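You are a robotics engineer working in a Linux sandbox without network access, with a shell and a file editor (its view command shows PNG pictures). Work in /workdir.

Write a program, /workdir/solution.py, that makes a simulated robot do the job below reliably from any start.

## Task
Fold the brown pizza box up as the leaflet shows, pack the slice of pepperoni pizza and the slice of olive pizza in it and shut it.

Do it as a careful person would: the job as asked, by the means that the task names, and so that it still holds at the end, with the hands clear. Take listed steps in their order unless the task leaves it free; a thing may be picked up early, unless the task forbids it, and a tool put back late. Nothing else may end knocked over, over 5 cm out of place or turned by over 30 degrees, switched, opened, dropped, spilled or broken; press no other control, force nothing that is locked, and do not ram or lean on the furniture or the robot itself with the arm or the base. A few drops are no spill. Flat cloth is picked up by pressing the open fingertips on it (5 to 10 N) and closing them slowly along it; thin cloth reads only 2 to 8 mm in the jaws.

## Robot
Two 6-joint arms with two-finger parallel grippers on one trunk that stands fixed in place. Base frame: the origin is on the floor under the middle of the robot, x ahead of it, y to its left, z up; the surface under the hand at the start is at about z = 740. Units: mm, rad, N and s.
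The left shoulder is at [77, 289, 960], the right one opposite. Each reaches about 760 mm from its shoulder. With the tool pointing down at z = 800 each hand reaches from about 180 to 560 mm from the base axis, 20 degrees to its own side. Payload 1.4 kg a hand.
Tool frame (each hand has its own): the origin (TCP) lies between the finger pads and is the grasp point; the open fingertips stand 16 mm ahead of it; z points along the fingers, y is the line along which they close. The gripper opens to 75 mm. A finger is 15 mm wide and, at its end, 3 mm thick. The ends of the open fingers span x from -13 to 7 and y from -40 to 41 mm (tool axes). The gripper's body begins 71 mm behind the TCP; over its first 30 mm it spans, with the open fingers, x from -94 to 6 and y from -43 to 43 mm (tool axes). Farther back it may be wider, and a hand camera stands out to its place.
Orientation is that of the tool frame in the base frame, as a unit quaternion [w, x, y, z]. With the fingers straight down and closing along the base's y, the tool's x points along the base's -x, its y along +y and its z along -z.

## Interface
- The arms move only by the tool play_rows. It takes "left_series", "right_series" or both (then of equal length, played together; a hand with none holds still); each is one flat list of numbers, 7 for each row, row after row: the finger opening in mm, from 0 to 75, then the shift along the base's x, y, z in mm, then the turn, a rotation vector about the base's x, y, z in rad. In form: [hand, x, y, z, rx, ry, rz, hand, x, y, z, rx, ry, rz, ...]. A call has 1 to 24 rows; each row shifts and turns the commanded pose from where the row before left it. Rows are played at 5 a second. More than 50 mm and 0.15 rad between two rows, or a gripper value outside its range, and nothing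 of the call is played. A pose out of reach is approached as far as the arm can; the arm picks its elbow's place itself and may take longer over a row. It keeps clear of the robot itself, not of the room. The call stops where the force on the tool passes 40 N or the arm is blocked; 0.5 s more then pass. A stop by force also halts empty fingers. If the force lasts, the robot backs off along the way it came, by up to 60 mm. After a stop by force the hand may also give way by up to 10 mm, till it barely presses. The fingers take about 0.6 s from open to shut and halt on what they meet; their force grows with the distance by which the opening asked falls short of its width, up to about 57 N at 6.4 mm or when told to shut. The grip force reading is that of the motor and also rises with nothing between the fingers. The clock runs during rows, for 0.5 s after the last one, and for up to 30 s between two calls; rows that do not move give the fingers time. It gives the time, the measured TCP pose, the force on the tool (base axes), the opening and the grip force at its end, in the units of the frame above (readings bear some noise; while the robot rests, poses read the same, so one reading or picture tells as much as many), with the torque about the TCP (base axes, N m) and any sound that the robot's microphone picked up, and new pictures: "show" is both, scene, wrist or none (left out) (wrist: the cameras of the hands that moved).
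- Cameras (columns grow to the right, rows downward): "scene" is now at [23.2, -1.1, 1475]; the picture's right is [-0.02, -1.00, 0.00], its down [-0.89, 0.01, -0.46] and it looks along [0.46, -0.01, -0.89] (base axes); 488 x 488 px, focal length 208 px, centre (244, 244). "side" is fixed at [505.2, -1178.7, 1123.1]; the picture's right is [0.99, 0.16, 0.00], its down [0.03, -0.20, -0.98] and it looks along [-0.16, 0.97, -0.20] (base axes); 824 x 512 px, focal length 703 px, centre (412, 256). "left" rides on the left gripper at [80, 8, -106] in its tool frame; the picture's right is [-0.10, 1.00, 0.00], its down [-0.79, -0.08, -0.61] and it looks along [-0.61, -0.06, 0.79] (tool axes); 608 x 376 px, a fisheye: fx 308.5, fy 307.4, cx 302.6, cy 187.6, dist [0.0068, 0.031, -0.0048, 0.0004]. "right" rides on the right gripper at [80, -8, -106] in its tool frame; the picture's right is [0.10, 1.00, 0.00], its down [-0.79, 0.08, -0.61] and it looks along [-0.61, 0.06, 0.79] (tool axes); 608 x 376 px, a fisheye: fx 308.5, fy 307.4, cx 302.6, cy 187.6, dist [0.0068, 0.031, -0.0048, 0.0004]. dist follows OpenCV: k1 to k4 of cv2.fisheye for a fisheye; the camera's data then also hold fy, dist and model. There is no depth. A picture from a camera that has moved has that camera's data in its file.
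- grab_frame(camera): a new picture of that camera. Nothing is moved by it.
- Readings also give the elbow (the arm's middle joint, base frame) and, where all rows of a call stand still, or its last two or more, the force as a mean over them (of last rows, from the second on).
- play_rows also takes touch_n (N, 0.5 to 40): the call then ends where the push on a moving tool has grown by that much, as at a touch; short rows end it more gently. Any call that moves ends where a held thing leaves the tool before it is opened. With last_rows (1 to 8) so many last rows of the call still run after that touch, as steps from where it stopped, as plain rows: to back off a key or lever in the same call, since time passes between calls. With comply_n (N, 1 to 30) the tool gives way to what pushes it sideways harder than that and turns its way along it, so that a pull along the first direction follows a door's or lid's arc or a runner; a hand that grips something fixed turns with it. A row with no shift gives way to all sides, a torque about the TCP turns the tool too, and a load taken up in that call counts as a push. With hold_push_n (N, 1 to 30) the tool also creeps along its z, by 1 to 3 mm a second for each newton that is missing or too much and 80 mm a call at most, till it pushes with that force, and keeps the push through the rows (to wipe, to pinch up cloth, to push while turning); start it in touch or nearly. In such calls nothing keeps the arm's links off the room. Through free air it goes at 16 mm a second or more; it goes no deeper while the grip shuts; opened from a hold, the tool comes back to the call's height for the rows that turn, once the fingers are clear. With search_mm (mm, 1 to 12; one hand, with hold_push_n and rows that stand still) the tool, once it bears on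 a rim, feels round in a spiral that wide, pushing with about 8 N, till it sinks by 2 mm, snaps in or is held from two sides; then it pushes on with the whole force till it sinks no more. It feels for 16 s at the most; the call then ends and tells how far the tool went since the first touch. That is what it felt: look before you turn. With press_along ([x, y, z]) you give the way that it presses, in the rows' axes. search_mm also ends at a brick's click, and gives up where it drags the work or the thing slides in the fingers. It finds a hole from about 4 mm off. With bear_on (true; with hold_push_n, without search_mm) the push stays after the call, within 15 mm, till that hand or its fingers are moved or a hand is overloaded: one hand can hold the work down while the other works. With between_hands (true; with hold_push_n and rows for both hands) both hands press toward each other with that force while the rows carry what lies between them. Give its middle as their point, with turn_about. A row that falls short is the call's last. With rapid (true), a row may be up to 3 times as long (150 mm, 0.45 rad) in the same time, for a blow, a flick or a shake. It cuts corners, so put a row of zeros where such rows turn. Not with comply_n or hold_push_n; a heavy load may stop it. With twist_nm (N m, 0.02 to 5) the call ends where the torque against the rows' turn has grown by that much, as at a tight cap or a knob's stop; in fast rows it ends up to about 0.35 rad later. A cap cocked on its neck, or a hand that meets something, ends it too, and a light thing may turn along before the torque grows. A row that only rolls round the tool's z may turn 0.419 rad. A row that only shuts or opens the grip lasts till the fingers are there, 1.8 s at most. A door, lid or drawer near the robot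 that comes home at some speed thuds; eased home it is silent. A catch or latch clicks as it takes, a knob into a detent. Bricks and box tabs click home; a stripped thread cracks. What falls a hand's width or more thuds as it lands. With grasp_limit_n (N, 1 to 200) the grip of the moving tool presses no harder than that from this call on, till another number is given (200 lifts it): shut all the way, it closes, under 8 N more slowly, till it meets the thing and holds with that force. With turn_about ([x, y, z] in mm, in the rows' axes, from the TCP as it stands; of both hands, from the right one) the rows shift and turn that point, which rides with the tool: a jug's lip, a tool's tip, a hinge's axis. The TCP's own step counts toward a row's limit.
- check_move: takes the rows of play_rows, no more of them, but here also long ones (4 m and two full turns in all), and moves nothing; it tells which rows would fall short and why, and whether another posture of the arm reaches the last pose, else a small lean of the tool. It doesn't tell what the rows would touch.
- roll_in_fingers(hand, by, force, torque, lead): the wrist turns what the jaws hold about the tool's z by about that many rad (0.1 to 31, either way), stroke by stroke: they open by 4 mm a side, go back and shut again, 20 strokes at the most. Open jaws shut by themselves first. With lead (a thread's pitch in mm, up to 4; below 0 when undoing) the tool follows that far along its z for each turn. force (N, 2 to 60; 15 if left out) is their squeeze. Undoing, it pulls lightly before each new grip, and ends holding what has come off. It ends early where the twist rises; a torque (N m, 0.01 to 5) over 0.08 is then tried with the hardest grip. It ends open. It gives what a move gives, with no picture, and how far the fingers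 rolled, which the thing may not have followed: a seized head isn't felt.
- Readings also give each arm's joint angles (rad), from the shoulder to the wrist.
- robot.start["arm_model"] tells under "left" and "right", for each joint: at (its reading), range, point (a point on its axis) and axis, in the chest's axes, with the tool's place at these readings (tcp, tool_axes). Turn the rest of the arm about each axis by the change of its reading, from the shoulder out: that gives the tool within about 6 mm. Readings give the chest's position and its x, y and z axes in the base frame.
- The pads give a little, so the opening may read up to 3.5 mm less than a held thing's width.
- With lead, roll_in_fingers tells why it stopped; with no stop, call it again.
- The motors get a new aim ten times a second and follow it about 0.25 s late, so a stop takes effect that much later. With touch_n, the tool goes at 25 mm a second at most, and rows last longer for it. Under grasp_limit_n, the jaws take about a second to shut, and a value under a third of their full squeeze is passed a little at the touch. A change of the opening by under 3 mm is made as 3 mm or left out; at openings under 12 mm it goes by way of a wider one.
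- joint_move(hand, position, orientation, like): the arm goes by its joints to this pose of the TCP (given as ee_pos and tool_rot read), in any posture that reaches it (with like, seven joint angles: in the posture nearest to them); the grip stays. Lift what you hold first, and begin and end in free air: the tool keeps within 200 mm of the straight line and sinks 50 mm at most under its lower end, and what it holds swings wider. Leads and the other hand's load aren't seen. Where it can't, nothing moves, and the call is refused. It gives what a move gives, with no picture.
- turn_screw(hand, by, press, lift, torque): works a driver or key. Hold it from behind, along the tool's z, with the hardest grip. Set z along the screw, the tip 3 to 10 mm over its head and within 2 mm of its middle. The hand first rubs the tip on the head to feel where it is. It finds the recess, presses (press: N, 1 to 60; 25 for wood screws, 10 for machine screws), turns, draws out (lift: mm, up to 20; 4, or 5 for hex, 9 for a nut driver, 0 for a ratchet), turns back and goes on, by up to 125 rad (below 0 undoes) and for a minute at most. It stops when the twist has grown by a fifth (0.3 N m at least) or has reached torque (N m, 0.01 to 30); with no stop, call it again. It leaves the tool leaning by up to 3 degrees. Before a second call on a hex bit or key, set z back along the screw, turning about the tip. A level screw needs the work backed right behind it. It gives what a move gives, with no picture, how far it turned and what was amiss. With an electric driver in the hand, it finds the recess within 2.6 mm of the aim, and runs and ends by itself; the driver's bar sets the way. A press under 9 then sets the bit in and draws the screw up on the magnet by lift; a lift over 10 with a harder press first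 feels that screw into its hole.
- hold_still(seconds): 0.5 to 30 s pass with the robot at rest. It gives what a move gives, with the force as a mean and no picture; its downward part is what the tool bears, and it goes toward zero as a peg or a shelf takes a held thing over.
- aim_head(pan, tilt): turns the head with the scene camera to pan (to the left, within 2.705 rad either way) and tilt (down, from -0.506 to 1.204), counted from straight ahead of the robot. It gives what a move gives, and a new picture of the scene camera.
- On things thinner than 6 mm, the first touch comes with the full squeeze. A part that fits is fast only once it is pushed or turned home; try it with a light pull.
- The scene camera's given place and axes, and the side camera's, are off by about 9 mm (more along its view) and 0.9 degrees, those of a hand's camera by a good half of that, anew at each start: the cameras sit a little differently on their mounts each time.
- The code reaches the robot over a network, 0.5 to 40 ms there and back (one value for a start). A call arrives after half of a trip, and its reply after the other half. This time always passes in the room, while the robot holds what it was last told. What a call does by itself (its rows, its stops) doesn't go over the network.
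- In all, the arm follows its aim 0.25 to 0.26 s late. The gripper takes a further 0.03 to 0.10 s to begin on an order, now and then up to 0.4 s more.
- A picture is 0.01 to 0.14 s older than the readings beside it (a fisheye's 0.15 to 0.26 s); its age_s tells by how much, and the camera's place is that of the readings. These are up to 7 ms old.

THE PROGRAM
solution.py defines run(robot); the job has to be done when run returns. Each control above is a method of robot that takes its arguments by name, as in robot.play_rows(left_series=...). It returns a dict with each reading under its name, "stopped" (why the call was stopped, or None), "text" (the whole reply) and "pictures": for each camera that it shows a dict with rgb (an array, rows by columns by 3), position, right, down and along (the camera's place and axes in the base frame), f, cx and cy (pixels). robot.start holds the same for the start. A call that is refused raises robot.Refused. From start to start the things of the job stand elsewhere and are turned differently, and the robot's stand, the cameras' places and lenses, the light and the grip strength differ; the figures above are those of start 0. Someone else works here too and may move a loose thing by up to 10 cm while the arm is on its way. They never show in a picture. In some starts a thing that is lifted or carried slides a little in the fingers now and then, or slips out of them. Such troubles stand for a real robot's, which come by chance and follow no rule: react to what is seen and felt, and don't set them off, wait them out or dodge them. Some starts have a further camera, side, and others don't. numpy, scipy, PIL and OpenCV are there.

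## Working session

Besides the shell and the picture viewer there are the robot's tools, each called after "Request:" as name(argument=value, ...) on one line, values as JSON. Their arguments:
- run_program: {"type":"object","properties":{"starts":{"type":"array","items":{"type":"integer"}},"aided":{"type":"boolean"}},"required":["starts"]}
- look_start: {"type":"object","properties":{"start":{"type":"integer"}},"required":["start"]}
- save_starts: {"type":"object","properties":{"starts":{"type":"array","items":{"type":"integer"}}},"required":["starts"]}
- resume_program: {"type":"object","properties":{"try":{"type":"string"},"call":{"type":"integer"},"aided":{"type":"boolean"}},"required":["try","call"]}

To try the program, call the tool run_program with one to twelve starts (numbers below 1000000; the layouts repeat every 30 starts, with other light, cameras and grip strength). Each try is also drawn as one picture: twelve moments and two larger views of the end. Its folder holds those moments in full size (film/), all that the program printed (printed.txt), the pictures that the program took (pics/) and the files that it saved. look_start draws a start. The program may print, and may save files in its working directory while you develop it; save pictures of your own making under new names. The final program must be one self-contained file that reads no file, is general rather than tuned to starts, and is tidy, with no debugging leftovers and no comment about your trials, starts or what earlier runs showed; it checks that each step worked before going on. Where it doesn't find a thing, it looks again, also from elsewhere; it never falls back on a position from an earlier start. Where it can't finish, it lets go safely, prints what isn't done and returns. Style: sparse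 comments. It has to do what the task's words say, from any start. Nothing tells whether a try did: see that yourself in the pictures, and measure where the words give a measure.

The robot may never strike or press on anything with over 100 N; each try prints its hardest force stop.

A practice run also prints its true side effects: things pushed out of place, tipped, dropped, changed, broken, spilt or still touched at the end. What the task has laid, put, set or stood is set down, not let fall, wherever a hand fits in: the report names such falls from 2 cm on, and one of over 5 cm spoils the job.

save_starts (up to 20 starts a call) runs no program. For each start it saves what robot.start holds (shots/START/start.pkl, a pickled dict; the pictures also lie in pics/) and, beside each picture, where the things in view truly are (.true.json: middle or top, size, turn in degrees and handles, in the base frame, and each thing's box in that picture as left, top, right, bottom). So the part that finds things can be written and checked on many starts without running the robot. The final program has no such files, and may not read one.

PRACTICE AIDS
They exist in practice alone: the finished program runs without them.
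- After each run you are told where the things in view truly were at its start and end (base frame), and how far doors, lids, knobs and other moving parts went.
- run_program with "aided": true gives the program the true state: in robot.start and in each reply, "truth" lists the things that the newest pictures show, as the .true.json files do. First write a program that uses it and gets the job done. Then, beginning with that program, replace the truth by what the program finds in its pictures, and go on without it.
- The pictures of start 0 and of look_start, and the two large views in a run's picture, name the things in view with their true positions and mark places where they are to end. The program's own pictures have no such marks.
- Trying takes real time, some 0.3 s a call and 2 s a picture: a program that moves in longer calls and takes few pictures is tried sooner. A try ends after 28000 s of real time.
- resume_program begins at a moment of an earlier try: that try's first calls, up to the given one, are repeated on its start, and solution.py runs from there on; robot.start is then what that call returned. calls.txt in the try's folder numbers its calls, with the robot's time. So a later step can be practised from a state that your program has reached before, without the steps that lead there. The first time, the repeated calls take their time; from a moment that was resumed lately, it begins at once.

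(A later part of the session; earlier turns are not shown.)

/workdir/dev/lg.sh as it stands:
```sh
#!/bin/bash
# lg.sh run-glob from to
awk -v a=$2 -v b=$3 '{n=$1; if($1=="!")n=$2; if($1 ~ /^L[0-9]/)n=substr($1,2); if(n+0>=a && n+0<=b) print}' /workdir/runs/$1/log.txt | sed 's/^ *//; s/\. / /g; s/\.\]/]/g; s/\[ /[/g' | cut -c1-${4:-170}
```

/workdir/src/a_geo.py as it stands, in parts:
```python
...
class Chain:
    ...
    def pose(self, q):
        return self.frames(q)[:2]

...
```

Request:
run_program(starts=[22,29,26,0,15,21,2,8], aided=true)

```text
start 22: the program ran to its end; ended at 1395 s after 599 calls; force stops 0; side effects: none; picture: runs/064_start22/film.png
truly, at the start (base frame, mm): brown pizza box middle [331.0, 124.0, 741.0], turned 3.0 degrees; slice of pepperoni pizza middle [505.0, -343.0, 761.0], turned -105.0 degrees; brown pizza box inside top [330.0, 125.0, 743.0], turned 3.0 degrees; slice of olive pizza middle [513.0, -236.0, 761.0], turned 77.0 degrees; brown pizza box front wall middle [336.0, 8.0, 741.0], turned to -0.0 degrees (shut 90.0, open 0.0); brown pizza box left side middle [220.0, 119.0, 741.0], turned to 0.0 degrees (shut 90.0, open 0.0); brown pizza box wall top middle [337.0, -19.0, 741.0], turned to -0.0 degrees (shut 90.0, open 0.0); brown pizza box left front ear middle [225.0, 1.0, 741.0], turned to -0.0 degrees (shut 90.0, open 0.0); brown pizza box right side middle [441.0, 129.0, 741.0], turned to 0.0 degrees (shut 90.0, open 0.0); wooden serving board middle [509.0, -290.0, 746.0], turned -5.0 degrees; brown pizza box inner wall middle [338.0, -46.0, 741.0], turned to 0.0 degrees (shut 90.0, open 0.0); brown pizza box back wall middle [325.0, 239.0, 741.0], turned to -0.0 degrees (shut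 90.0, open 0.0); brown pizza box right front ear middle [446.0, 11.0, 741.0], turned to -0.0 degrees (shut 90.0, open 0.0); brown pizza box left back ear middle [215.0, 234.0, 741.0], turned to 0.0 degrees (shut 90.0, open 0.0); brown pizza box right back ear middle [436.0, 244.0, 741.0], turned to 0.0 degrees (shut 90.0, open 0.0); brown pizza box lid middle [320.0, 350.0, 741.0], turned to 0.0 degrees (shut 90.0, open 0.0)
truly, at the end (base frame, mm): brown pizza box middle [391.0, 92.0, 741.0], turned -4.0 degrees; slice of pepperoni pizza middle [394.0, 122.0, 752.0], turned -95.0 degrees; brown pizza box inside top [391.0, 94.0, 743.0], turned -4.0 degrees; slice of olive pizza middle [388.0, 60.0, 752.0], turned 87.0 degrees; brown pizza box left back ear middle [338.0, 185.0, 766.0], turned to 89.4 degrees (shut 90.0, open 0.0); wooden serving board middle [509.0, -290.0, 746.0], turned -5.0 degrees; brown pizza box back wall middle [398.0, 184.0, 766.0], turned to 87.5 degrees (shut 90.0, open 0.0); brown pizza box right back ear middle [457.0, 176.0, 765.0], turned to 89.4 degrees (shut 90.0, open 0.0)
truly, parts that move: brown pizza box front wall turns from 90 (shut) to 0 (open) degrees: -0 at the start, -0 to 91.2 on the way, 89.4 at the end; brown pizza box left side turns from 90 (shut) to 0 (open) degrees: 0 at the start, 0 to 137.9 on the way, 89.6 at the end; brown pizza box wall top turns from 90 (shut) to 0 (open) degrees: -0 at the start, -0.3 to 98.3 on the way, 90.3 at the end; brown pizza box left front ear turns from 90 (shut) to 0 (open) degrees: -0 at the start, -6.6 to 166.6 on the way, 89.6 at the end; brown pizza box right side turns from 90 (shut) to 0 (open) degrees: 0 at the start, 0 to 138.6 on the way, 90.4 at the end; brown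 pizza box inner wall turns from 90 (shut) to 0 (open) degrees: 0 at the start, 0 to 109.2 on the way, 88.8 at the end; brown pizza box back wall turns from 90 (shut) to 0 (open) degrees: -0 at the start, -1.8 to 90.5 on the way, 87.5 at the end; brown pizza box right front ear turns from 90 (shut) to 0 (open) degrees: -0 at the start, -7.7 to 172 on the way, 89.6 at the end

start 29: the program ran to its end; ended at 1326 s after 565 calls; force stops 1, the hardest at 62 N; side effects: none; picture: runs/064_start29/film.png
truly, at the start (base frame, mm): brown pizza box middle [416.0, 128.0, 741.0], turned 34.0 degrees; slice of pepperoni pizza middle [379.0, -212.0, 761.0], turned 155.0 degrees; brown pizza box inside top [415.0, 129.0, 743.0], turned 34.0 degrees; slice of olive pizza middle [482.0, -239.0, 761.0], turned -23.0 degrees; brown pizza box lid flap middle [229.0, 403.0, 741.0], turned to 0.0 degrees (shut 90.0, open 0.0); brown pizza box right lid wing middle [370.0, 374.0, 741.0], turned to 0.0 degrees (shut 90.0, open 0.0); brown pizza box lid middle [289.0, 315.0, 741.0], turned to 0.0 degrees (shut 90.0, open 0.0); wooden serving board middle [430.0, -225.0, 746.0], turned -105.0 degrees; brown pizza box left lid wing middle [204.0, 261.0, 741.0], turned to 0.0 degrees (shut 90.0, open 0.0); brown pizza box right back ear middle [443.0, 285.0, 741.0], turned to 0.0 degrees (shut 90.0, open 0.0); brown pizza box back wall middle [351.0, 224.0, 741.0], turned to -0.0 degrees (shut 90.0, open 0.0); brown pizza box left front ear middle [391.0, -31.0, 741.0], turned to -0.0 degrees (shut 90.0, open 0.0); brown pizza box left back ear middle [260.0, 161.0, 741.0], turned to 0.0 degrees (shut 90.0, open 0.0); brown pizza box inner wall middle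 [512.0, -13.0, 741.0], turned to 0.0 degrees (shut 90.0, open 0.0); brown pizza box left side middle [324.0, 66.0, 741.0], turned to 0.0 degrees (shut 90.0, open 0.0); brown pizza box wall top middle [496.0, 9.0, 741.0], turned to -0.0 degrees (shut 90.0, open 0.0)
truly, at the end (base frame, mm): brown pizza box middle [376.0, 155.0, 742.0], turned -9.0 degrees; slice of pepperoni pizza middle [379.0, -212.0, 761.0], turned 155.0 degrees; brown pizza box inside top [376.0, 157.0, 743.0], turned -9.0 degrees; slice of olive pizza middle [482.0, -239.0, 761.0], turned -23.0 degrees; brown pizza box left side middle [290.0, 169.0, 766.0], turned to 89.1 degrees (shut 90.0, open 0.0); brown pizza box wall top middle [362.0, 68.0, 790.0], turned to 86.4 degrees (shut 90.0, open 0.0); brown pizza box left back ear middle [331.0, 260.0, 766.0], turned to 72.0 degrees (shut 90.0, open 0.0); brown pizza box inner wall middle [363.0, 72.0, 766.0], turned to 92.7 degrees (shut 90.0, open 0.0); brown pizza box left front ear middle [305.0, 77.0, 766.0], turned to 89.6 degrees (shut 90.0, open 0.0); brown pizza box front wall middle [362.0, 64.0, 766.0], turned to 89.4 degrees (shut 90.0, open 0.0); brown pizza box right side middle [462.0, 141.0, 766.0], turned to 89.5 degrees (shut 90.0, open 0.0); brown pizza box right back ear middle [451.0, 239.0, 766.0], turned to 76.6 degrees (shut 90.0, open 0.0); brown pizza box right front ear middle [419.0, 59.0, 766.0], turned to 89.6 degrees (shut 90.0, open 0.0); brown pizza box back wall middle [395.0, 269.0, 742.0], turned to -0.0 degrees (shut 90.0, open 0.0); brown pizza box left lid wing middle [329.0, 380.0, 794.0], turned to 89.7 degrees (shut 90.0, open 0.0); brown pizza box lid middle [411.0, 372.0, 776.0], turned to 23.2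 degrees (shut 90.0, open 0.0)
truly, parts that move: brown pizza box lid flap turns from 90 (shut) to 0 (open) degrees: 0 at the start, 0 to 114.7 on the way, 61.1 at the end; brown pizza box right lid wing turns from 90 (shut) to 0 (open) degrees: 0 at the start, 0 to 172 on the way, 93.2 at the end; brown pizza box lid turns from 90 (shut) to 0 (open) degrees: 0 at the start, -1.1 to 23.2 on the way, 23.2 at the end; brown pizza box left lid wing turns from 90 (shut) to 0 (open) degrees: 0 at the start, 0 to 172 on the way, 89.7 at the end; brown pizza box right back ear turns from 90 (shut) to 0 (open) degrees: 0 at the start, -8.1 to 172 on the way, 76.6 at the end; brown pizza box back wall turns from 90 (shut) to 0 (open) degrees: -0 at the start, -2 to 0.4 on the way, -0 at the end; brown pizza box left front ear turns from 90 (shut) to 0 (open) degrees: -0 at the start, -4.2 to 170 on the way, 89.6 at the end; brown pizza box left back ear turns from 90 (shut) to 0 (open) degrees: 0 at the start, -4.1 to 172 on the way, 72 at the end

start 26: the program ran to its end; ended at 1240 s after 527 calls; force stops 1, the hardest at 40 N; side effects: none; picture: runs/064_start26/film.png
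truly, at the start (base frame, mm): brown pizza box middle [371.0, 133.0, 741.0], turned -3.0 degrees; slice of pepperoni pizza middle [511.0, -207.0, 761.0], turned -36.0 degrees; brown pizza box inside top [372.0, 135.0, 743.0], turned -3.0 degrees; slice of olive pizza middle [414.0, -161.0, 761.0], turned 146.0 degrees; brown pizza box left side middle [261.0, 139.0, 741.0], turned to 0.0 degrees (shut 90.0, open 0.0); brown pizza box left back ear middle [266.0, 254.0, 741.0], turned to 0.0 degrees (shut 90.0, open 0.0); brown pizza box left front ear middle [256.0, 21.0, 741.0], turned to -0.0 degrees (shut 90.0, open 0.0); brown pizza box back wall middle [377.0, 249.0, 741.0], turned to -0.0 degrees (shut 90.0, open 0.0); brown pizza box front wall middle [366.0, 18.0, 741.0], turned to -0.0 degrees (shut 90.0, open 0.0); brown pizza box wall top middle [365.0, -10.0, 741.0], turned to -0.0 degrees (shut 90.0, open 0.0); brown pizza box right side middle [482.0, 128.0, 741.0], turned to 0.0 degrees (shut 90.0, open 0.0); brown pizza box inner wall middle [364.0, -36.0, 741.0], turned to 0.0 degrees (shut 90.0, open 0.0); brown pizza box right back ear middle [487.0, 243.0, 741.0], turned to 0.0 degrees (shut 90.0, open 0.0); brown pizza box right front ear middle [476.0, 11.0, 741.0], turned to -0.0 degrees (shut 90.0, open 0.0); brown pizza box left lid wing middle [281.0, 367.0, 741.0], turned to 0.0 degrees (shut 90.0, open 0.0); brown pizza box lid middle [382.0, 359.0, 741.0], turned to 0.0 degrees (shut 90.0, open 0.0)
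truly, at the end (base frame, mm): brown pizza box middle [371.0, 99.0, 742.0], turned -11.0 degrees; slice of pepperoni pizza middle [511.0, -207.0, 761.0], turned -36.0 degrees; brown pizza box inside top [372.0, 101.0, 743.0], turned -11.0 degrees; slice of olive pizza middle [414.0, -161.0, 761.0], turned 146.0 degrees; brown pizza box left side middle [286.0, 115.0, 766.0], turned to 89.2 degrees (shut 90.0, open 0.0); brown pizza box wall top middle [355.0, 12.0, 790.0], turned to 87.5 degrees (shut 90.0, open 0.0); brown pizza box left back ear middle [329.0, 205.0, 766.0], turned to 72.7 degrees (shut 90.0, open 0.0); brown pizza box inner wall middle [356.0, 16.0, 766.0], turned to 91.7 degrees (shut 90.0, open 0.0); brown pizza box left front ear middle [299.0, 23.0, 766.0], turned to 89.6 degrees (shut 90.0, open 0.0); brown pizza box front wall middle [355.0, 9.0, 766.0], turned to 89.4 degrees (shut 90.0, open 0.0); brown pizza box right side middle [457.0, 83.0, 766.0], turned to 89.2 degrees (shut 90.0, open 0.0); brown pizza box right back ear middle [449.0, 183.0, 766.0], turned to 71.6 degrees (shut 90.0, open 0.0); brown pizza box right front ear middle [412.0, 1.0, 766.0], turned to 89.6 degrees (shut 90.0, open 0.0); brown pizza box back wall middle [393.0, 213.0, 742.0], turned to -0.0 degrees (shut 90.0, open 0.0); brown pizza box left lid wing middle [331.0, 326.0, 793.0], turned to 93.3 degrees (shut 90.0, open 0.0); brown pizza box lid middle [412.0, 315.0, 774.0], turned to 22.3 degrees (shut 90.0, open 0.0)
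truly, parts that move: brown pizza box left side turns from 90 (shut) to 0 (open) degrees: 0 at the start, 0 to 139.7 on the way, 89.2 at the end; brown pizza box left back ear turns from 90 (shut) to 0 (open) degrees: 0 at the start, -9.9 to 172 on the way, 72.7 at the end; brown pizza box left front ear turns from 90 (shut) to 0 (open) degrees: -0 at the start, -9.9 to 172 on the way, 89.6 at the end; brown pizza box back wall turns from 90 (shut) to 0 (open) degrees: -0 at the start, -2.1 to 0.3 on the way, -0 at the end; brown pizza box front wall turns from 90 (shut) to 0 (open) degrees: -0 at the start, -0 to 90.8 on the way, 89.4 at the end; brown pizza box wall top turns from 90 (shut) to 0 (open) degrees: -0 at the start, -0.3 to 97.6 on the way, 87.5 at the end; brown pizza box right side turns from 90 (shut) to 0 (open) degrees: 0 at the start, 0 to 139 on the way, 89.2 at the end; brown pizza box inner wall turns from 90 (shut) to 0 (open) degrees: 0 at the start, 0 to 111 on the way, 91.7 at the end

start 0: the program ran to its end; ended at 1574 s after 599 calls; force stops 0; side effects: none; picture: runs/064_start0/film.png
truly, at the start (base frame, mm): brown pizza box middle [296.0, 130.0, 741.0], turned 28.0 degrees; slice of pepperoni pizza middle [340.0, -265.0, 761.0], turned -134.0 degrees; brown pizza box inside top [295.0, 132.0, 743.0], turned 28.0 degrees; slice of olive pizza middle [399.0, -175.0, 761.0], turned 48.0 degrees; wooden serving board middle [370.0, -220.0, 746.0], turned -34.0 degrees; brown pizza box front wall middle [349.0, 27.0, 741.0], turned to -0.0 degrees (shut 90.0, open 0.0); brown pizza box right side middle [394.0, 181.0, 741.0], turned to 0.0 degrees (shut 90.0, open 0.0); brown pizza box left side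 middle [198.0, 79.0, 741.0], turned to 0.0 degrees (shut 90.0, open 0.0); brown pizza box wall top middle [362.0, 3.0, 741.0], turned to -0.0 degrees (shut 90.0, open 0.0); brown pizza box inner wall middle [375.0, -21.0, 741.0], turned to 0.0 degrees (shut 90.0, open 0.0); brown pizza box back wall middle [242.0, 233.0, 741.0], turned to -0.0 degrees (shut 90.0, open 0.0); brown pizza box right front ear middle [448.0, 77.0, 741.0], turned to -0.0 degrees (shut 90.0, open 0.0); brown pizza box left front ear middle [252.0, -25.0, 741.0], turned to -0.0 degrees (shut 90.0, open 0.0); brown pizza box right back ear middle [341.0, 283.0, 741.0], turned to 0.0 degrees (shut 90.0, open 0.0); brown pizza box left back ear middle [145.0, 181.0, 741.0], turned to 0.0 degrees (shut 90.0, open 0.0); brown pizza box lid middle [191.0, 331.0, 741.0], turned to -0.0 degrees (shut 90.0, open 0.0)
truly, at the end (base frame, mm): brown pizza box middle [314.0, 152.0, 742.0], turned 5.0 degrees; slice of pepperoni pizza middle [340.0, -265.0, 761.0], turned -134.0 degrees; brown pizza box inside top [314.0, 154.0, 743.0], turned 5.0 degrees; slice of olive pizza middle [399.0, -175.0, 761.0], turned 48.0 degrees; brown pizza box left side middle [228.0, 144.0, 766.0], turned to 89.1 degrees (shut 90.0, open 0.0); brown pizza box wall top middle [323.0, 64.0, 790.0], turned to 85.1 degrees (shut 90.0, open 0.0); brown pizza box left back ear middle [244.0, 242.0, 766.0], turned to 72.5 degrees (shut 90.0, open 0.0); brown pizza box inner wall middle [322.0, 68.0, 766.0], turned to 94.0 degrees (shut 90.0, open 0.0); brown pizza box left front ear middle [265.0, 58.0, 766.0], turned to 89.6 degrees (shut 90.0, open 0.0); brown pizza box front wall middle [323.0, 60.0, 766.0], turned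 to 89.4 degrees (shut 90.0, open 0.0); brown pizza box right side middle [400.0, 160.0, 766.0], turned to 89.9 degrees (shut 90.0, open 0.0); brown pizza box lid flap middle [286.0, 455.0, 822.0], turned to 60.8 degrees (shut 90.0, open 0.0); brown pizza box right back ear middle [365.0, 250.0, 766.0], turned to 79.1 degrees (shut 90.0, open 0.0); brown pizza box back wall middle [303.0, 267.0, 742.0], turned to -0.1 degrees (shut 90.0, open 0.0); brown pizza box right front ear middle [380.0, 69.0, 766.0], turned to 89.6 degrees (shut 90.0, open 0.0); brown pizza box left lid wing middle [211.0, 360.0, 791.0], turned to 85.3 degrees (shut 90.0, open 0.0)
truly, parts that move: brown pizza box front wall turns from 90 (shut) to 0 (open) degrees: -0 at the start, -0 to 91.3 on the way, 89.4 at the end; brown pizza box right side turns from 90 (shut) to 0 (open) degrees: 0 at the start, 0 to 139.9 on the way, 89.9 at the end; brown pizza box left side turns from 90 (shut) to 0 (open) degrees: 0 at the start, 0 to 134.8 on the way, 89.1 at the end; brown pizza box wall top turns from 90 (shut) to 0 (open) degrees: -0 at the start, -0.2 to 96 on the way, 85.1 at the end; brown pizza box inner wall turns from 90 (shut) to 0 (open) degrees: 0 at the start, 0 to 111.6 on the way, 94 at the end; brown pizza box back wall turns from 90 (shut) to 0 (open) degrees: -0 at the start, -2.2 to 0.1 on the way, -0.1 at the end; brown pizza box right front ear turns from 90 (shut) to 0 (open) degrees: -0 at the start, -10.5 to 172 on the way, 89.6 at the end; brown pizza box left front ear turns from 90 (shut) to 0 (open) degrees: -0 at the start, -1.1 to 171.5 on the way, 89.6 at the end

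start 15: the program ran to its end; ended at 1441 s after 661 calls; force stops 1, the hardest at 40 N; side effects: none; picture: runs/064_start15/film.png
truly, at the start (base frame, mm): brown pizza box middle [370.0, 255.0, 741.0], turned 7.0 degrees; slice of pepperoni pizza middle [356.0, -62.0, 761.0], turned -170.0 degrees; brown pizza box inside top [370.0, 257.0, 743.0], turned 7.0 degrees; slice of olive pizza middle [456.0, -24.0, 761.0], turned 12.0 degrees; brown pizza box left side middle [261.0, 241.0, 741.0], turned to 0.0 degrees (shut 90.0, open 0.0); brown pizza box left back ear middle [246.0, 356.0, 741.0], turned to 0.0 degrees (shut 90.0, open 0.0); brown pizza box back wall middle [356.0, 370.0, 741.0], turned to -0.0 degrees (shut 90.0, open 0.0); brown pizza box left front ear middle [275.0, 125.0, 741.0], turned to -0.0 degrees (shut 90.0, open 0.0); brown pizza box front wall middle [385.0, 140.0, 741.0], turned to -0.0 degrees (shut 90.0, open 0.0); brown pizza box wall top middle [388.0, 113.0, 741.0], turned to -0.0 degrees (shut 90.0, open 0.0); brown pizza box right side middle [480.0, 269.0, 741.0], turned to 0.0 degrees (shut 90.0, open 0.0); brown pizza box inner wall middle [392.0, 86.0, 741.0], turned to 0.0 degrees (shut 90.0, open 0.0); brown pizza box right back ear middle [465.0, 383.0, 741.0], turned to 0.0 degrees (shut 90.0, open 0.0); brown pizza box left lid wing middle [242.0, 470.0, 741.0], turned to 0.0 degrees (shut 90.0, open 0.0); brown pizza box lid middle [342.0, 480.0, 741.0], turned to 0.0 degrees (shut 90.0, open 0.0); brown pizza box right front ear middle [495.0, 152.0, 741.0], turned to -0.0 degrees (shut 90.0, open 0.0)
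truly, at the end (base frame, mm): brown pizza box middle [366.0, 185.0, 741.0], turned 5.0 degrees; slice of pepperoni pizza middle [335.0, 178.0, 752.0], turned -174.0 degrees; brown pizza box inside top [366.0, 187.0, 743.0], turned 5.0 degrees; slice of olive pizza middle [401.0, 185.0, 752.0], turned 4.0 degrees; brown pizza box left back ear middle [300.0, 268.0, 766.0], turned to 89.5 degrees (shut 90.0, open 0.0); brown pizza box back wall middle [359.0, 277.0, 766.0], turned to 88.6 degrees (shut 90.0, open 0.0); brown pizza box right back ear middle [418.0, 278.0, 765.0], turned to 89.5 degrees (shut 90.0, open 0.0); brown pizza box left lid wing middle [285.0, 182.0, 767.0], turned to 91.5 degrees (shut 90.0, open 0.0); brown pizza box lid middle [366.0, 191.0, 786.0], turned to 93.6 degrees (shut 90.0, open 0.0); brown pizza box left side middle [280.0, 178.0, 766.0], turned to 89.5 degrees (shut 90.0, open 0.0); brown pizza box right lid wing middle [449.0, 195.0, 767.0], turned to 87.9 degrees (shut 90.0, open 0.0); brown pizza box right side middle [453.0, 192.0, 766.0], turned to 90.1 degrees (shut 90.0, open 0.0); pizza box leaflet middle [645.0, 423.0, 873.0], turned -83.0 degrees
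truly, parts that move: brown pizza box left side turns from 90 (shut) to 0 (open) degrees: 0 at the start, 0 to 136.9 on the way, 89.5 at the end; brown pizza box left back ear turns from 90 (shut) to 0 (open) degrees: 0 at the start, -4.5 to 172 on the way, 89.5 at the end; brown pizza box back wall turns from 90 (shut) to 0 (open) degrees: -0 at the start, -2.1 to 90.5 on the way, 88.6 at the end; brown pizza box left front ear turns from 90 (shut) to 0 (open) degrees: -0 at the start, -4.5 to 172 on the way, 89.6 at the end; brown pizza box front wall turns from 90 (shut) to 0 (open) degrees: -0 at the start, -0.2 to 91.1 on the way, 89.4 at the end; brown pizza box wall top turns from 90 (shut) to 0 (open) degrees: -0 at the start, -0.2 to 98.3 on the way, 89.4 at the end; brown pizza box right side turns from 90 (shut) to 0 (open) degrees: 0 at the start, 0 to 139.7 on the way, 90.1 at the end; brown pizza box inner wall turns from 90 (shut) to 0 (open) degrees: 0 at the start, -0.2 to 110.6 on the way, 89.7 at the end

start 21: the program ran to its end; ended at 1501 s after 706 calls; force stops 1, the hardest at 40 N; side effects: none; picture: runs/064_start21/film.png
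truly, at the start (base frame, mm): brown pizza box middle [496.0, 246.0, 741.0], turned -15.0 degrees; slice of pepperoni pizza middle [424.0, -86.0, 761.0], turned 162.0 degrees; brown pizza box inside top [497.0, 248.0, 743.0], turned -15.0 degrees; slice of olive pizza middle [530.0, -100.0, 761.0], turned -16.0 degrees; brown pizza box left back ear middle [419.0, 386.0, 741.0], turned to 0.0 degrees (shut 90.0, open 0.0); brown pizza box left lid wing middle [458.0, 494.0, 741.0], turned to 0.0 degrees (shut 90.0, open 0.0); brown pizza box left side middle [389.0, 275.0, 741.0], turned to 0.0 degrees (shut 90.0, open 0.0); brown pizza box lid middle [555.0, 465.0, 741.0], turned to 0.0 degrees (shut 90.0, open 0.0); brown pizza box back wall middle [526.0, 358.0, 741.0], turned to -0.0 degrees (shut 90.0, open 0.0); wooden serving board middle [476.0, -93.0, 746.0], turned -98.0 degrees; brown pizza box lid flap middle [582.0, 567.0, 741.0], turned to 0.0 degrees (shut 90.0, open 0.0)
truly, at the end (base frame, mm): brown pizza box middle [437.0, 172.0, 741.0], turned 26.0 degrees; slice of pepperoni pizza middle [450.0, 142.0, 752.0], turned 118.0 degrees; brown pizza box inside top [436.0, 174.0, 743.0], turned 26.0 degrees; slice of olive pizza middle [427.0, 204.0, 752.0], turned -64.0 degrees; brown pizza box back wall middle [396.0, 256.0, 766.0], turned to 87.5 degrees (shut 90.0, open 0.0); brown pizza box left back ear middle [345.0, 225.0, 766.0], turned to 89.5 degrees (shut 90.0, open 0.0); brown pizza box right back ear middle [452.0, 278.0, 766.0], turned to 89.4 degrees (shut 90.0, open 0.0); brown pizza box lid middle [434.0, 179.0, 786.0], turned to 94.7 degrees (shut 90.0, open 0.0); brown pizza box left lid wing middle [361.0, 140.0, 767.0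], turned to 87.8 degrees (shut 90.0, open 0.0); brown pizza box left side middle [359.0, 134.0, 766.0], turned to 89.6 degrees (shut 90.0, open 0.0); brown pizza box right lid wing middle [508.0, 212.0, 767.0], turned to 93.4 degrees (shut 90.0, open 0.0)
truly, parts that move: brown pizza box left back ear turns from 90 (shut) to 0 (open) degrees: 0 at the start, -7.9 to 172 on the way, 89.5 at the end; brown pizza box left lid wing turns from 90 (shut) to 0 (open) degrees: 0 at the start, 0 to 144.6 on the way, 87.8 at the end; brown pizza box left side turns from 90 (shut) to 0 (open) degrees: 0 at the start, 0 to 138.7 on the way, 89.6 at the end; brown pizza box lid turns from 90 (shut) to 0 (open) degrees: 0 at the start, -0.9 to 94.7 on the way, 94.7 at the end; brown pizza box back wall turns from 90 (shut) to 0 (open) degrees: -0 at the start, -1.9 to 90.5 on the way, 87.5 at the end; brown pizza box lid flap turns from 90 (shut) to 0 (open) degrees: 0 at the start, 0 to 111.9 on the way, 85 at the end; brown pizza box left front ear turns from 90 (shut) to 0 (open) degrees: -0 at the start, -7.9 to 172 on the way, 89.6 at the end; brown pizza box front wall turns from 90 (shut) to 0 (open) degrees: -0 at the start, -0.1 to 90.9 on the way, 89.4 at the end

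start 2: the program ran to its end; ended at 623 s after 260 calls; force stops 0; side effects: none; picture: runs/064_start2/film.png
truly, at the start (base frame, mm): brown pizza box middle [449.0, 195.0, 741.0], turned 1.0 degrees; slice of pepperoni pizza middle [573.0, -222.0, 761.0], turned -144.0 degrees; brown pizza box inside top [449.0, 196.0, 743.0], turned 1.0 degrees; slice of olive pizza middle [647.0, -145.0, 761.0], turned 38.0 degrees; brown pizza box left lid wing middle [344.0, 422.0, 741.0], turned to 0.0 degrees (shut 90.0, open 0.0); brown pizza box lid flap middle [442.0, 527.0, 741.0], turned to 0.0 degrees (shut 90.0, open 0.0); brown pizza box lid middle [445.0, 421.0, 741.0], turned to 0.0 degrees (shut 90.0, open 0.0); brown pizza box left back ear middle [336.0, 308.0, 741.0], turned to 0.0 degrees (shut 90.0, open 0.0); brown pizza box right lid wing middle [545.0, 426.0, 741.0], turned to 0.0 degrees (shut 90.0, open 0.0); brown pizza box back wall middle [447.0, 310.0, 741.0], turned to -0.0 degrees (shut 90.0, open 0.0); brown pizza box right back ear middle [557.0, 312.0, 741.0], turned to 0.0 degrees (shut 90.0, open 0.0); brown pizza box left side middle [338.0, 192.0, 741.0], turned to 0.0 degrees (shut 90.0, open 0.0)
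truly, at the end (base frame, mm): brown pizza box middle [402.0, 80.0, 742.0], turned -4.0 degrees; slice of pepperoni pizza middle [573.0, -222.0, 761.0], turned -144.0 degrees; brown pizza box inside top [403.0, 81.0, 743.0], turned -4.0 degrees; slice of olive pizza middle [647.0, -145.0, 761.0], turned 38.0 degrees; brown pizza box right front ear middle [464.0, -15.0, 775.0], turned to 86.6 degrees (shut 90.0, open 0.0); brown pizza box inner wall middle [390.0, -90.0, 742.0], turned to 0.0 degrees (shut 90.0, open 0.0); brown pizza box wall top middle [392.0, -63.0, 742.0], turned to -0.0 degrees (shut 90.0, open 0.0); brown pizza box left side middle [310.0, 87.0, 765.0], turned to 75.5 degrees (shut 90.0, open 0.0); brown pizza box front wall middle [394.0, -36.0, 742.0], turned to 0.0 degrees (shut 90.0, open 0.0); brown pizza box left front ear middle [301.0, -31.0, 765.0], turned to -0.2 degrees (shut 90.0, open 0.0); wooden serving board middle [609.0, -183.0, 746.0], turned -44.0 degrees; brown pizza box left back ear middle [319.0, 201.0, 765.0], turned to -0.3 degrees (shut 90.0, open 0.0); brown pizza box right side middle [498.0, 72.0, 764.0], turned to 67.7 degrees (shut 90.0, open 0.0); brown pizza box back wall middle [411.0, 195.0, 742.0], turned to -0.0 degrees (shut 90.0, open 0.0); brown pizza box right back ear middle [506.0, 187.0, 764.0], turned to 0.5 degrees (shut 90.0, open 0.0); brown pizza box left lid wing middle [319.0, 316.0, 742.0], turned to 0.0 degrees (shut 90.0, open 0.0)
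truly, parts that move: brown pizza box left lid wing turns from 90 (shut) to 0 (open) degrees: 0 at the start, 0 to 0 on the way, 0 at the end; brown pizza box lid flap turns from 90 (shut) to 0 (open) degrees: 0 at the start, 0 to 0 on the way, 0 at the end; brown pizza box lid turns from 90 (shut) to 0 (open) degrees: 0 at the start, -0.6 to 0.1 on the way, -0.1 at the end; brown pizza box left back ear turns from 90 (shut) to 0 (open) degrees: 0 at the start, -6.9 to 0.2 on the way, -0.3 at the end; brown pizza box right lid wing turns from 90 (shut) to 0 (open) degrees: 0 at the start, 0 to 0 on the way, 0 at the end; brown pizza box back wall turns from 90 (shut) to 0 (open) degrees: -0 at the start, -1.6 to 0.1 on the way, -0 at the end; brown pizza box right back ear turns from 90 (shut) to 0 (open) degrees: 0 at the start, -13.4 to 0.5 on the way, 0.5 at the end; brown pizza box left side turns from 90 (shut) to 0 (open) degrees: 0 at the start, 0 to 138.1 on the way, 75.5 at the end

start 8: the program ran to its end; ended at 1329 s after 535 calls; force stops 0; side effects: none; picture: runs/064_start8/film.png
truly, at the start (base frame, mm): brown pizza box middle [273.0, 264.0, 741.0], turned 13.0 degrees; slice of pepperoni pizza middle [411.0, -168.0, 761.0], turned -115.0 degrees; brown pizza box inside top [272.0, 266.0, 743.0], turned 13.0 degrees; slice of olive pizza middle [438.0, -64.0, 761.0], turned 67.0 degrees; brown pizza box right side middle [381.0, 288.0, 741.0], turned to 0.0 degrees (shut 90.0, open 0.0); brown pizza box right back ear middle [355.0, 401.0, 741.0], turned to 0.0 degrees (shut 90.0, open 0.0); brown pizza box back wall middle [247.0, 377.0, 741.0], turned to -0.0 degrees (shut 90.0, open 0.0); brown pizza box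 right front ear middle [406.0, 174.0, 741.0], turned to -0.0 degrees (shut 90.0, open 0.0); brown pizza box front wall middle [298.0, 151.0, 741.0], turned to -0.0 degrees (shut 90.0, open 0.0); brown pizza box wall top middle [304.0, 124.0, 741.0], turned to -0.0 degrees (shut 90.0, open 0.0); brown pizza box left side middle [165.0, 240.0, 741.0], turned to 0.0 degrees (shut 90.0, open 0.0); brown pizza box right lid wing middle [321.0, 510.0, 741.0], turned to 0.0 degrees (shut 90.0, open 0.0); brown pizza box inner wall middle [310.0, 98.0, 741.0], turned to 0.0 degrees (shut 90.0, open 0.0); brown pizza box left back ear middle [140.0, 352.0, 741.0], turned to 0.0 degrees (shut 90.0, open 0.0); brown pizza box lid middle [223.0, 485.0, 741.0], turned to 0.0 degrees (shut 90.0, open 0.0); pizza box leaflet middle [651.0, 271.0, 873.0], turned -94.0 degrees
truly, at the end (base frame, mm): brown pizza box middle [347.0, 202.0, 742.0], turned 9.0 degrees; slice of pepperoni pizza middle [411.0, -168.0, 761.0], turned -115.0 degrees; brown pizza box inside top [346.0, 204.0, 743.0], turned 9.0 degrees; slice of olive pizza middle [438.0, -64.0, 761.0], turned 67.0 degrees; brown pizza box wall top middle [361.0, 115.0, 790.0], turned to 89.2 degrees (shut 90.0, open 0.0); brown pizza box inner wall middle [361.0, 119.0, 766.0], turned to 89.9 degrees (shut 90.0, open 0.0); brown pizza box front wall middle [362.0, 112.0, 766.0], turned to 89.4 degrees (shut 90.0, open 0.0); brown pizza box left front ear middle [304.0, 106.0, 766.0], turned to 89.6 degrees (shut 90.0, open 0.0); brown pizza box right front ear middle [418.0, 125.0, 766.0], turned to 89.6 degrees (shut 90.0, open 0.0); brown pizza box left side middle [261.0, 188.0, 766.0], turned to 89.3 degrees (shut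 90.0, open 0.0); brown pizza box right side middle [432.0, 217.0, 766.0], turned to 89.8 degrees (shut 90.0, open 0.0); brown pizza box lid flap middle [297.0, 500.0, 828.0], turned to 60.9 degrees (shut 90.0, open 0.0); brown pizza box left back ear middle [265.0, 294.0, 766.0], turned to 53.8 degrees (shut 90.0, open 0.0); brown pizza box right back ear middle [395.0, 318.0, 766.0], turned to 47.7 degrees (shut 90.0, open 0.0); brown pizza box back wall middle [327.0, 317.0, 742.0], turned to -0.0 degrees (shut 90.0, open 0.0); brown pizza box left lid wing middle [229.0, 401.0, 793.0], turned to 87.0 degrees (shut 90.0, open 0.0)
truly, parts that move: brown pizza box right side turns from 90 (shut) to 0 (open) degrees: 0 at the start, 0 to 140.5 on the way, 89.8 at the end; brown pizza box right back ear turns from 90 (shut) to 0 (open) degrees: 0 at the start, -11.8 to 172 on the way, 47.7 at the end; brown pizza box back wall turns from 90 (shut) to 0 (open) degrees: -0 at the start, -1.9 to 0.2 on the way, -0 at the end; brown pizza box right front ear turns from 90 (shut) to 0 (open) degrees: -0 at the start, -11.8 to 169.6 on the way, 89.6 at the end; brown pizza box front wall turns from 90 (shut) to 0 (open) degrees: -0 at the start, -0.2 to 90.8 on the way, 89.4 at the end; brown pizza box wall top turns from 90 (shut) to 0 (open) degrees: -0 at the start, -0.2 to 98.5 on the way, 89.2 at the end; brown pizza box left side turns from 90 (shut) to 0 (open) degrees: 0 at the start, 0 to 139.2 on the way, 89.3 at the end; brown pizza box right lid wing turns from 90 (shut) to 0 (open) degrees: 0 at the start, 0 to 172 on the way, 91.9 at the end
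```

```bash
cd /workdir; cat > dev/sum.sh <<'E'
#!/bin/bash
for r in /workdir/runs/$1*; do echo "== $(basename $r) $(grep '^STEP' $r/log.txt | awk '{printf "%s:%s ", $2, $4}')"; grep '^!\|^END\|^FINAL' $r/log.txt | sed 's/<run_path>.//; s/(the readings are.*\[/[/; s/(the readings are.*//; s/; the commanded pose.*//; s/the force on the tool passed its limit/F/; s/stopped in row/row/; s/.achieve:[0-9]*., //' | grep -v "FAILED Failed: row" | cut -c1-${2:-130} | awk -v n=${3:-12} '{a[NR]=$0} END{for(i=1;i<=NR;i++) if(i<=n-2||i>NR-2) print a[i]}'; done
E
chmod +x dev/sum.sh; dev/sum.sh 064
```

```text
== 064_start0 0:0 1:47 2:175 3:176 4:206 5:240 6:257 7:286 8:347 9:358 10:447 11:489 12:517 
! 331 row 24 (right hand): the held thing left the tool
! 356 heard click, click
END 598 Failed('raise the back wall') ['achieve:2029']
FINAL s+=90 fe+=90 be+=79 s-=89 fe-=90 be-=72 front=89 top=85 inner=94 w+=97 w-=85 flap=61 back=-0 lid=20
== 064_start15 0:0 1:47 2:177 3:194 4:223 5:254 6:271 7:306 8:394 9:405 10:437 11:484 12:516 13:556 14:611 
! 54 row 18 (left hand): F at 40 N 
! 374 row 24 (right hand): the held thing left the tool
! 377 row 20 (right hand): the held thing left the tool
! 386 heard click, click
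! 643 row 3 (right hand): the held thing left the tool
! 649 row 5 (right hand): the held thing left the tool
END done 660 1441.1
FINAL s+=90 fe+=91 be+=90 s-=90 fe-=90 be-=90 front=91 back=89 top=90 inner=89 w+=88 w-=92 flap=87 lid=94
== 064_start2 0:0 1:50 2:175 3:193 4:228 
! 232 left hand out of reach, approached as far as the arm can row 18 (row 18: the arm would meet the other arm; short by 31.0 mm 
! FAILED Failed: an arm fell short ['fold_ear:1727', 'visit:971', 'play:908']
! 240 left hand out of reach, approached as far as the arm can row 18 (row 18: the arm would meet the other arm; short by 25.0 mm 
! FAILED Failed: an arm fell short ['fold_ear:1727', 'visit:971', 'play:908']
! 248 left hand out of reach, approached as far as the arm can row 18 (row 18: the arm would meet the other arm; short by 31.0 mm 
! FAILED Failed: an arm fell short ['fold_ear:1727', 'visit:971', 'play:908']
! 256 left hand out of reach, approached as far as the arm can row 17 (row 17: the arm would meet the other arm; short by 28.0 mm 
! FAILED Failed: an arm fell short ['fold_ear:1727', 'visit:971', 'play:908']
END 259 Failed('fold a front ear in') ['achieve:2029']
FINAL s+=68 fe+=87 be+=0 back=-0 s-=76 fe-=-0 be-=-0 front=0 top=-0 inner=0 w-=0
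== 064_start21 0:0 1:46 2:143 3:156 4:208 5:254 6:273 7:305 8:398 9:409 10:477 11:513 12:541 13:581 14:657 
! 185 right hand out of reach, approached as far as the arm can row 7 (row 7: the arm would meet the other arm; short by 5.0 mm an
! FAILED Failed: an arm fell short ['fold_ear:1747', 'park:977', 'play:908']
! 372 row 20 (right hand): the held thing left the tool
! 375 row 16 (right hand): the held thing left the tool
! 378 row 12 (right hand): the held thing left the tool
! 381 row 10 (right hand): the held thing left the tool
! 407 heard click, click
! 450 row 1 (left hand): F at 40 N 
END done 705 1500.5
FINAL s+=90 fe+=91 be+=89 s-=90 fe-=91 be-=90 front=90 top=90 inner=89 w+=93 w-=88 flap=85 back=88 lid=95
== 064_start22 0:0 1:47 2:168 3:169 4:203 5:238 6:253 7:284 8:352 9:363 10:400 11:442 12:472 13:498 14:554 
! 330 row 24 (right hand): the held thing left the tool
! 333 row 16 (right hand): the held thing left the tool
! 336 row 12 (right hand): the held thing left the tool
! 345 heard click, click
END done 598 1394.5
FINAL s+=90 fe+=91 be+=89 s-=88 fe-=90 be-=89 front=90 top=91 inner=88 w+=92 w-=96 flap=85 back=88 lid=94
== 064_start26 0:0 1:51 2:163 3:164 4:191 5:226 6:243 7:275 8:340 9:351 10:383 11:428 12:458 
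! 72 row 5 (left hand): F at 40 N 
! 324 row 24 (right hand): the held thing left the tool
! 349 heard click, click
END 526 Failed('raise the back wall') ['achieve:2029']
FINAL s+=89 fe+=90 be+=72 s-=89 fe-=90 be-=73 front=89 top=88 inner=92 w+=92 w-=93 flap=61 back=-0 lid=22
== 064_start29 0:0 1:49 2:151 3:166 4:199 5:233 6:250 7:282 8:357 9:368 10:418 11:461 12:491 
! 326 row 20 (right hand): the held thing left the tool
! 329 row 12 (right hand): the held thing left the tool
! 332 row 12 (right hand): the held thing left the tool
! 335 row 13 (right hand): the held thing left the tool
! 338 row 11 (right hand): the held thing left the tool
! 342 row 11 (right hand): the held thing left the tool
! 366 heard click, click
! 405 row 2 (left hand): F at 62 N 
END 564 Failed('raise the back wall') ['achieve:2029']
FINAL s+=90 fe+=90 be+=77 s-=89 fe-=90 be-=72 front=89 top=86 inner=93 w+=93 w-=90 flap=62 back=-0 lid=23
== 064_start8 0:0 1:50 2:142 3:143 4:178 5:208 6:225 7:254 8:328 9:339 10:375 11:412 12:443 
! 308 row 4 (right hand): the held thing left the tool
! 311 row 12 (right hand): the held thing left the tool
! 318 heard click, click
END 534 Failed('raise the back wall') ['achieve:2029']
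FINAL s+=90 fe+=90 be+=48 s-=89 fe-=90 be-=54 front=89 top=89 inner=90 w+=92 w-=87 flap=61 back=-0 lid=22
```

View /workdir/runs/064_start22/film.png

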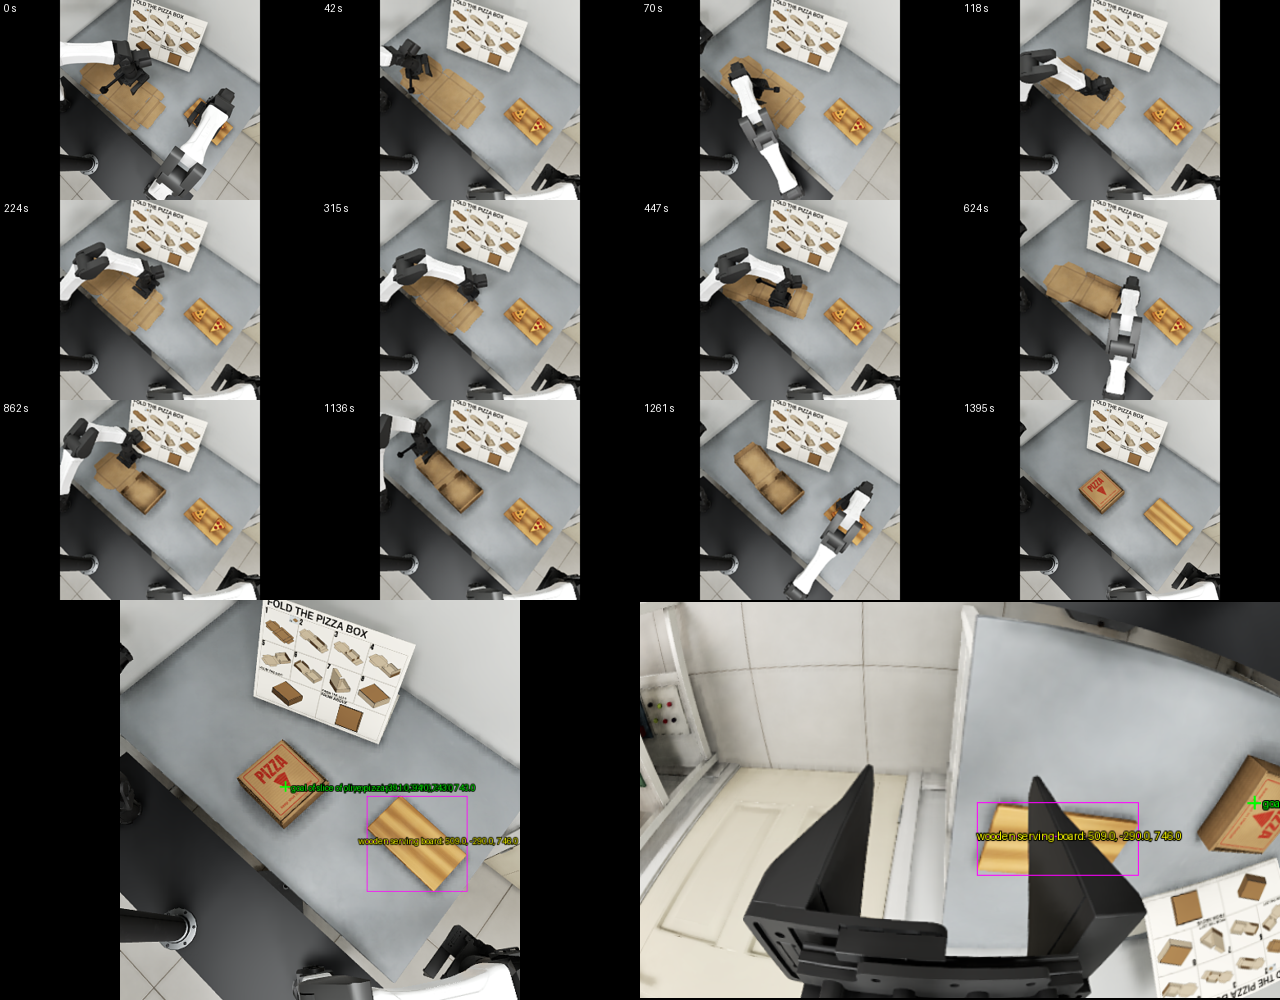

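```bash
cd /workdir; dev/lg.sh 064_start22 481 497 175; echo; dev/lg.sh 064_start26 468 479 175; dev/lg.sh 064_start8 454 462 175
```

```text
481 clench:955 r[-20 -85 24] lag[-0.4 -2.6 0.7] w11.0 g0.1 F[-1 -1 0] |  391 98 742 -4.0 0
482 clench:955 r[-20 -85 24] lag[-0.4 -2.6 0.7] w9.4 g11.2 F[-1 -1 0] |  391 98 742 -4.0 0
483 clench:955 r[-20 -85 24] lag[-0.4 -2.6 0.7] w9.4 g11.4 F[-1 -1 0] |  391 98 742 -4.0 0
484 raise_back:1848 r[-21 -96 23] lag[1.4 3.7 2.1] w8.9 g50.8 F[0 1 4] | back=-2 390 90 754 -5.0 8
485 raise_back:1849 l[-5 369 47] lag[4.6 -1.8 4.1] w0.0 g38.7 F[-1 -2 -0] |  390 90 754 -4.0 8
486 clench:955 l[-1 369 50] lag[0.3 -1.8 1.7] w0.0 g39.2 F[-2 -2 0] |  390 90 754 -4.0 8
487 raise_back:1852 l[-2 334 11] lag[2.1 1.7 -1.8] w0.0 g39.2 F[1 1 -1] |  390 90 754 -4.0 8
488 raise_back:1852 l[0 336 10] lag[0 -0.7 -0.4] w0.0 g40.1 F[-2 -1 1] |  390 90 754 -4.0 8
489 raise_back:1854 l[1 309 12] lag[-0.7 -2 -2.7] w0.0 g39.0 F[2 3 -1] |  390 90 754 -4.0 8
490 raise_back:1859 l[6 72 221] lag[-6.3 7.7 -13.9] w0.0 g39.1 F[2 0 3] r[-21 -91 23] lag[0.8 3.2 2.2] w8.9 g51.3 F[-1 -2 15] | lid=14 390 91 741 -4.0 0
491 raise_back:1863 r[-21 -91 23] lag[0.8 3.2 2.2] w8.9 g51.4 F[-1 -2 16] |  390 91 741 -4.0 0
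L492 r ok e[-0.9  3.1  0.1] lid=14-5 
493 raise_back:1867 l[-5 311 136] lag[-3.1 -4.9 -3 ] w0.0 g38.9 F[-2 -1 -0] | lid=-1 390 91 741 -4.0 0
494 park:977 l[-188 383 237] lag[-0.1 0.3 -5.9] w0.0 g39.6 F[1 -0 0] r[-28 -87 74] lag[0.2 -1.3 0.6] w39.8 g0.1 F[-0 -0 -0] | back=28 390 91 741 -4.0 0
495 inspect:1556 r[-25 19 145] lag[1 -2.8 0.8] w74.9 g0.1 F[-2 -2 -0] |  390 91 741 -4.0 0
496 inspect:1556 r[-26 18 145] lag[2.1 -1.7 1.1] w74.9 g0.1 F[-2 -2 -0] |  390 91 741 -4.0 0
L497 r ok e[0  2.4 0.5] back=28+1 

468 clench:955 r[-21 -89 25] lag[0.9 1.1 -0.4] w9.5 g6.9 F[-1 -2 1] |  379 107 742 -10.0 0
469 raise_back:1848 r[-22 -95 24] lag[1.6 3 1.1] w9.1 g32.6 F[2 1 5] | inner=91 back=-2 380 104 755 -11.0 8
470 raise_back:1849 l[-4 368 45] lag[2.8 -1.5 7.3] w0.0 g45.0 F[-1 -3 -1] |  379 104 755 -11.0 8
471 clench:955 l[-0 369 48] lag[-0.8 -2 4.6] w0.0 g45.1 F[-1 -2 1] |  379 104 755 -11.0 8
472 raise_back:1852 l[1 336 10] lag[-0.8 0.2 0.1] w0.0 g45.7 F[1 2 -1] |  379 104 755 -11.0 8
473 raise_back:1854 l[-0 308 8] lag[0.3 -0.8 1.8] w0.0 g45.5 F[1 2 -1] |  379 104 755 -11.0 8
474 raise_back:1859 l[-0 73 210] lag[0.2 6.1 -1.3] w0.0 g45.1 F[2 1 -0] r[-24 -91 23] lag[3.8 2.6 2.1] w9.1 g32.0 F[1 -1 15] | lid=20 be+=72 379 105 742 -11.0 0
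475 raise_back:1863 r[-24 -91 23] lag[3.8 2.6 2.1] w9.1 g32.8 F[-0 -1 15] |  379 105 742 -11.0 0
L476 r NO e[-0.6  2.1  0.2] back=-1+90 
477 raise_back:1867 l[-13 309 131] lag[-2.6 -3.8 0.9] w0.0 g44.8 F[-0 0 -1] |  379 105 742 -11.0 0
478 park:977 l[-213 346 233] lag[-0.6 0.1 -0.6] w0.0 g45.5 F[1 1 1] r[-30 -88 72] lag[1.5 0.2 1.9] w39.9 g0.1 F[0 0 -1] | back=-0 379 105 742 -11.0 0
479 inspect:1556 r[-25 17 147] lag[1.5 -0.9 -1.1] w74.9 g0.0 F[-1 -2 0] |  379 105 742 -11.0 0
454 clench:955 l[85 -33 14] lag[1.3 -1.4 -0 ] w5.4 g0.2 F[0 0 -1] |  334 234 741 -2.0 0
455 clench:955 l[85 -34 14] lag[1.5 -0.7 -0 ] w2.7 g11.0 F[0 -0 -0] |  332 233 742 -2.0 0
456 pinch:1644 l[86 -33 14] lag[0.7 -1.2 -0.4] w2.4 g28.6 F[1 -0 0] |  332 233 742 -2.0 0
457 carry:1625 l[117 -48 18] lag[-2.6 1 -2 ] w2.4 g27.7 F[-2 1 0] |  360 204 744 7.0 1
458 carry:1625 l[113 -46 16] lag[1.9 -1.7 0.2] w2.4 g28.5 F[1 -0 -0] |  356 205 743 7.0 0
459 carry:1631 l[84 -33 78] lag[2.4 -2.4 0.8] w45.1 g0.0 F[-1 0 -1] |  355 205 742 7.0 0
L460 l ok e[-0  -10.4  -0.7] BAD
461 park:977 l[-82 304 231] lag[0.8 -2.9 -1.9] w45.1 g0.1 F[1 1 0] |  355 205 742 7.0 0
462 raise_back:1840 r[-5 -108 85] lag[-12.9 17.4 -3.5] w45.1 g0.1 F[-3 -2 -0] |  355 205 742 7.0 0
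```

```bash
cd /workdir && for s in 22 15 21 26 29 0 8; do echo -n "$s: "; grep -E '^    [0-9]+ .*be[+-]=' runs/064_start$s/log.txt | awk '$2 !~ /stroke|crease/ || $1>300 {printf "%s:%s", $1, substr($2,1,6); for(i=3;i<=NF;i++) if($i ~ /^be[+-]=/) printf " %s", $i; printf "; "}' | tail -c 330; echo; done
```

```text
22: 247:fold_e be+=172; 248:fold_e be+=90; 278:fold_e be-=172; 279:fold_e be-=89; 
15: 264:fold_e be+=171; 265:fold_e be+=88; 298:fold_e be-=172; 299:fold_e be-=90; 
21: 266:fold_e be+=172; 267:fold_e be+=90; 298:fold_e be-=172; 299:fold_e be-=91; 
26: 236:fold_e be+=172; 237:fold_e be+=90; 268:fold_e be-=172; 269:fold_e be-=91; 281:pinch: be-=76; 286:clench be-=65; 305:roll_f be-=71; 316:pinch: be+=80; 320:clench be+=58; 336:roll_f be+=70; 474:raise_ be+=72; 
29: 243:fold_e be+=172; 244:fold_e be+=90; 275:fold_e be-=172; 276:fold_e be-=91; 288:pinch: be-=78; 289:clench be-=65; 307:roll_f be-=71; 321:pinch: be+=86; 322:clench be+=84; 335:roll_f be+=81; 341:roll_f be+=79; 342:roll_f be+=77; 
0: 250:fold_e be+=169; 251:fold_e be+=87; 280:fold_e be-=172; 281:fold_e be-=90; 292:pinch: be-=77; 295:clench be-=73; 296:clench be-=62; 314:roll_f be-=71; 325:pinch: be+=84; 327:clench be+=83; 341:roll_f be+=81; 343:roll_f be+=79; 545:raise_ be-=72; 
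8: 218:fold_e be+=172; 219:fold_e be+=90; 247:fold_e be-=172; 248:fold_e be-=89; 270:pinch: be-=69; 271:clench be-=34; 272:pinch: be-=30; 294:roll_f be-=27; 296:roll_f be-=53; 301:pinch: be+=74; 302:pinch: be+=69; 303:clench be+=24; 305:roll_f be+=22; 324:roll_f be+=46; 
```

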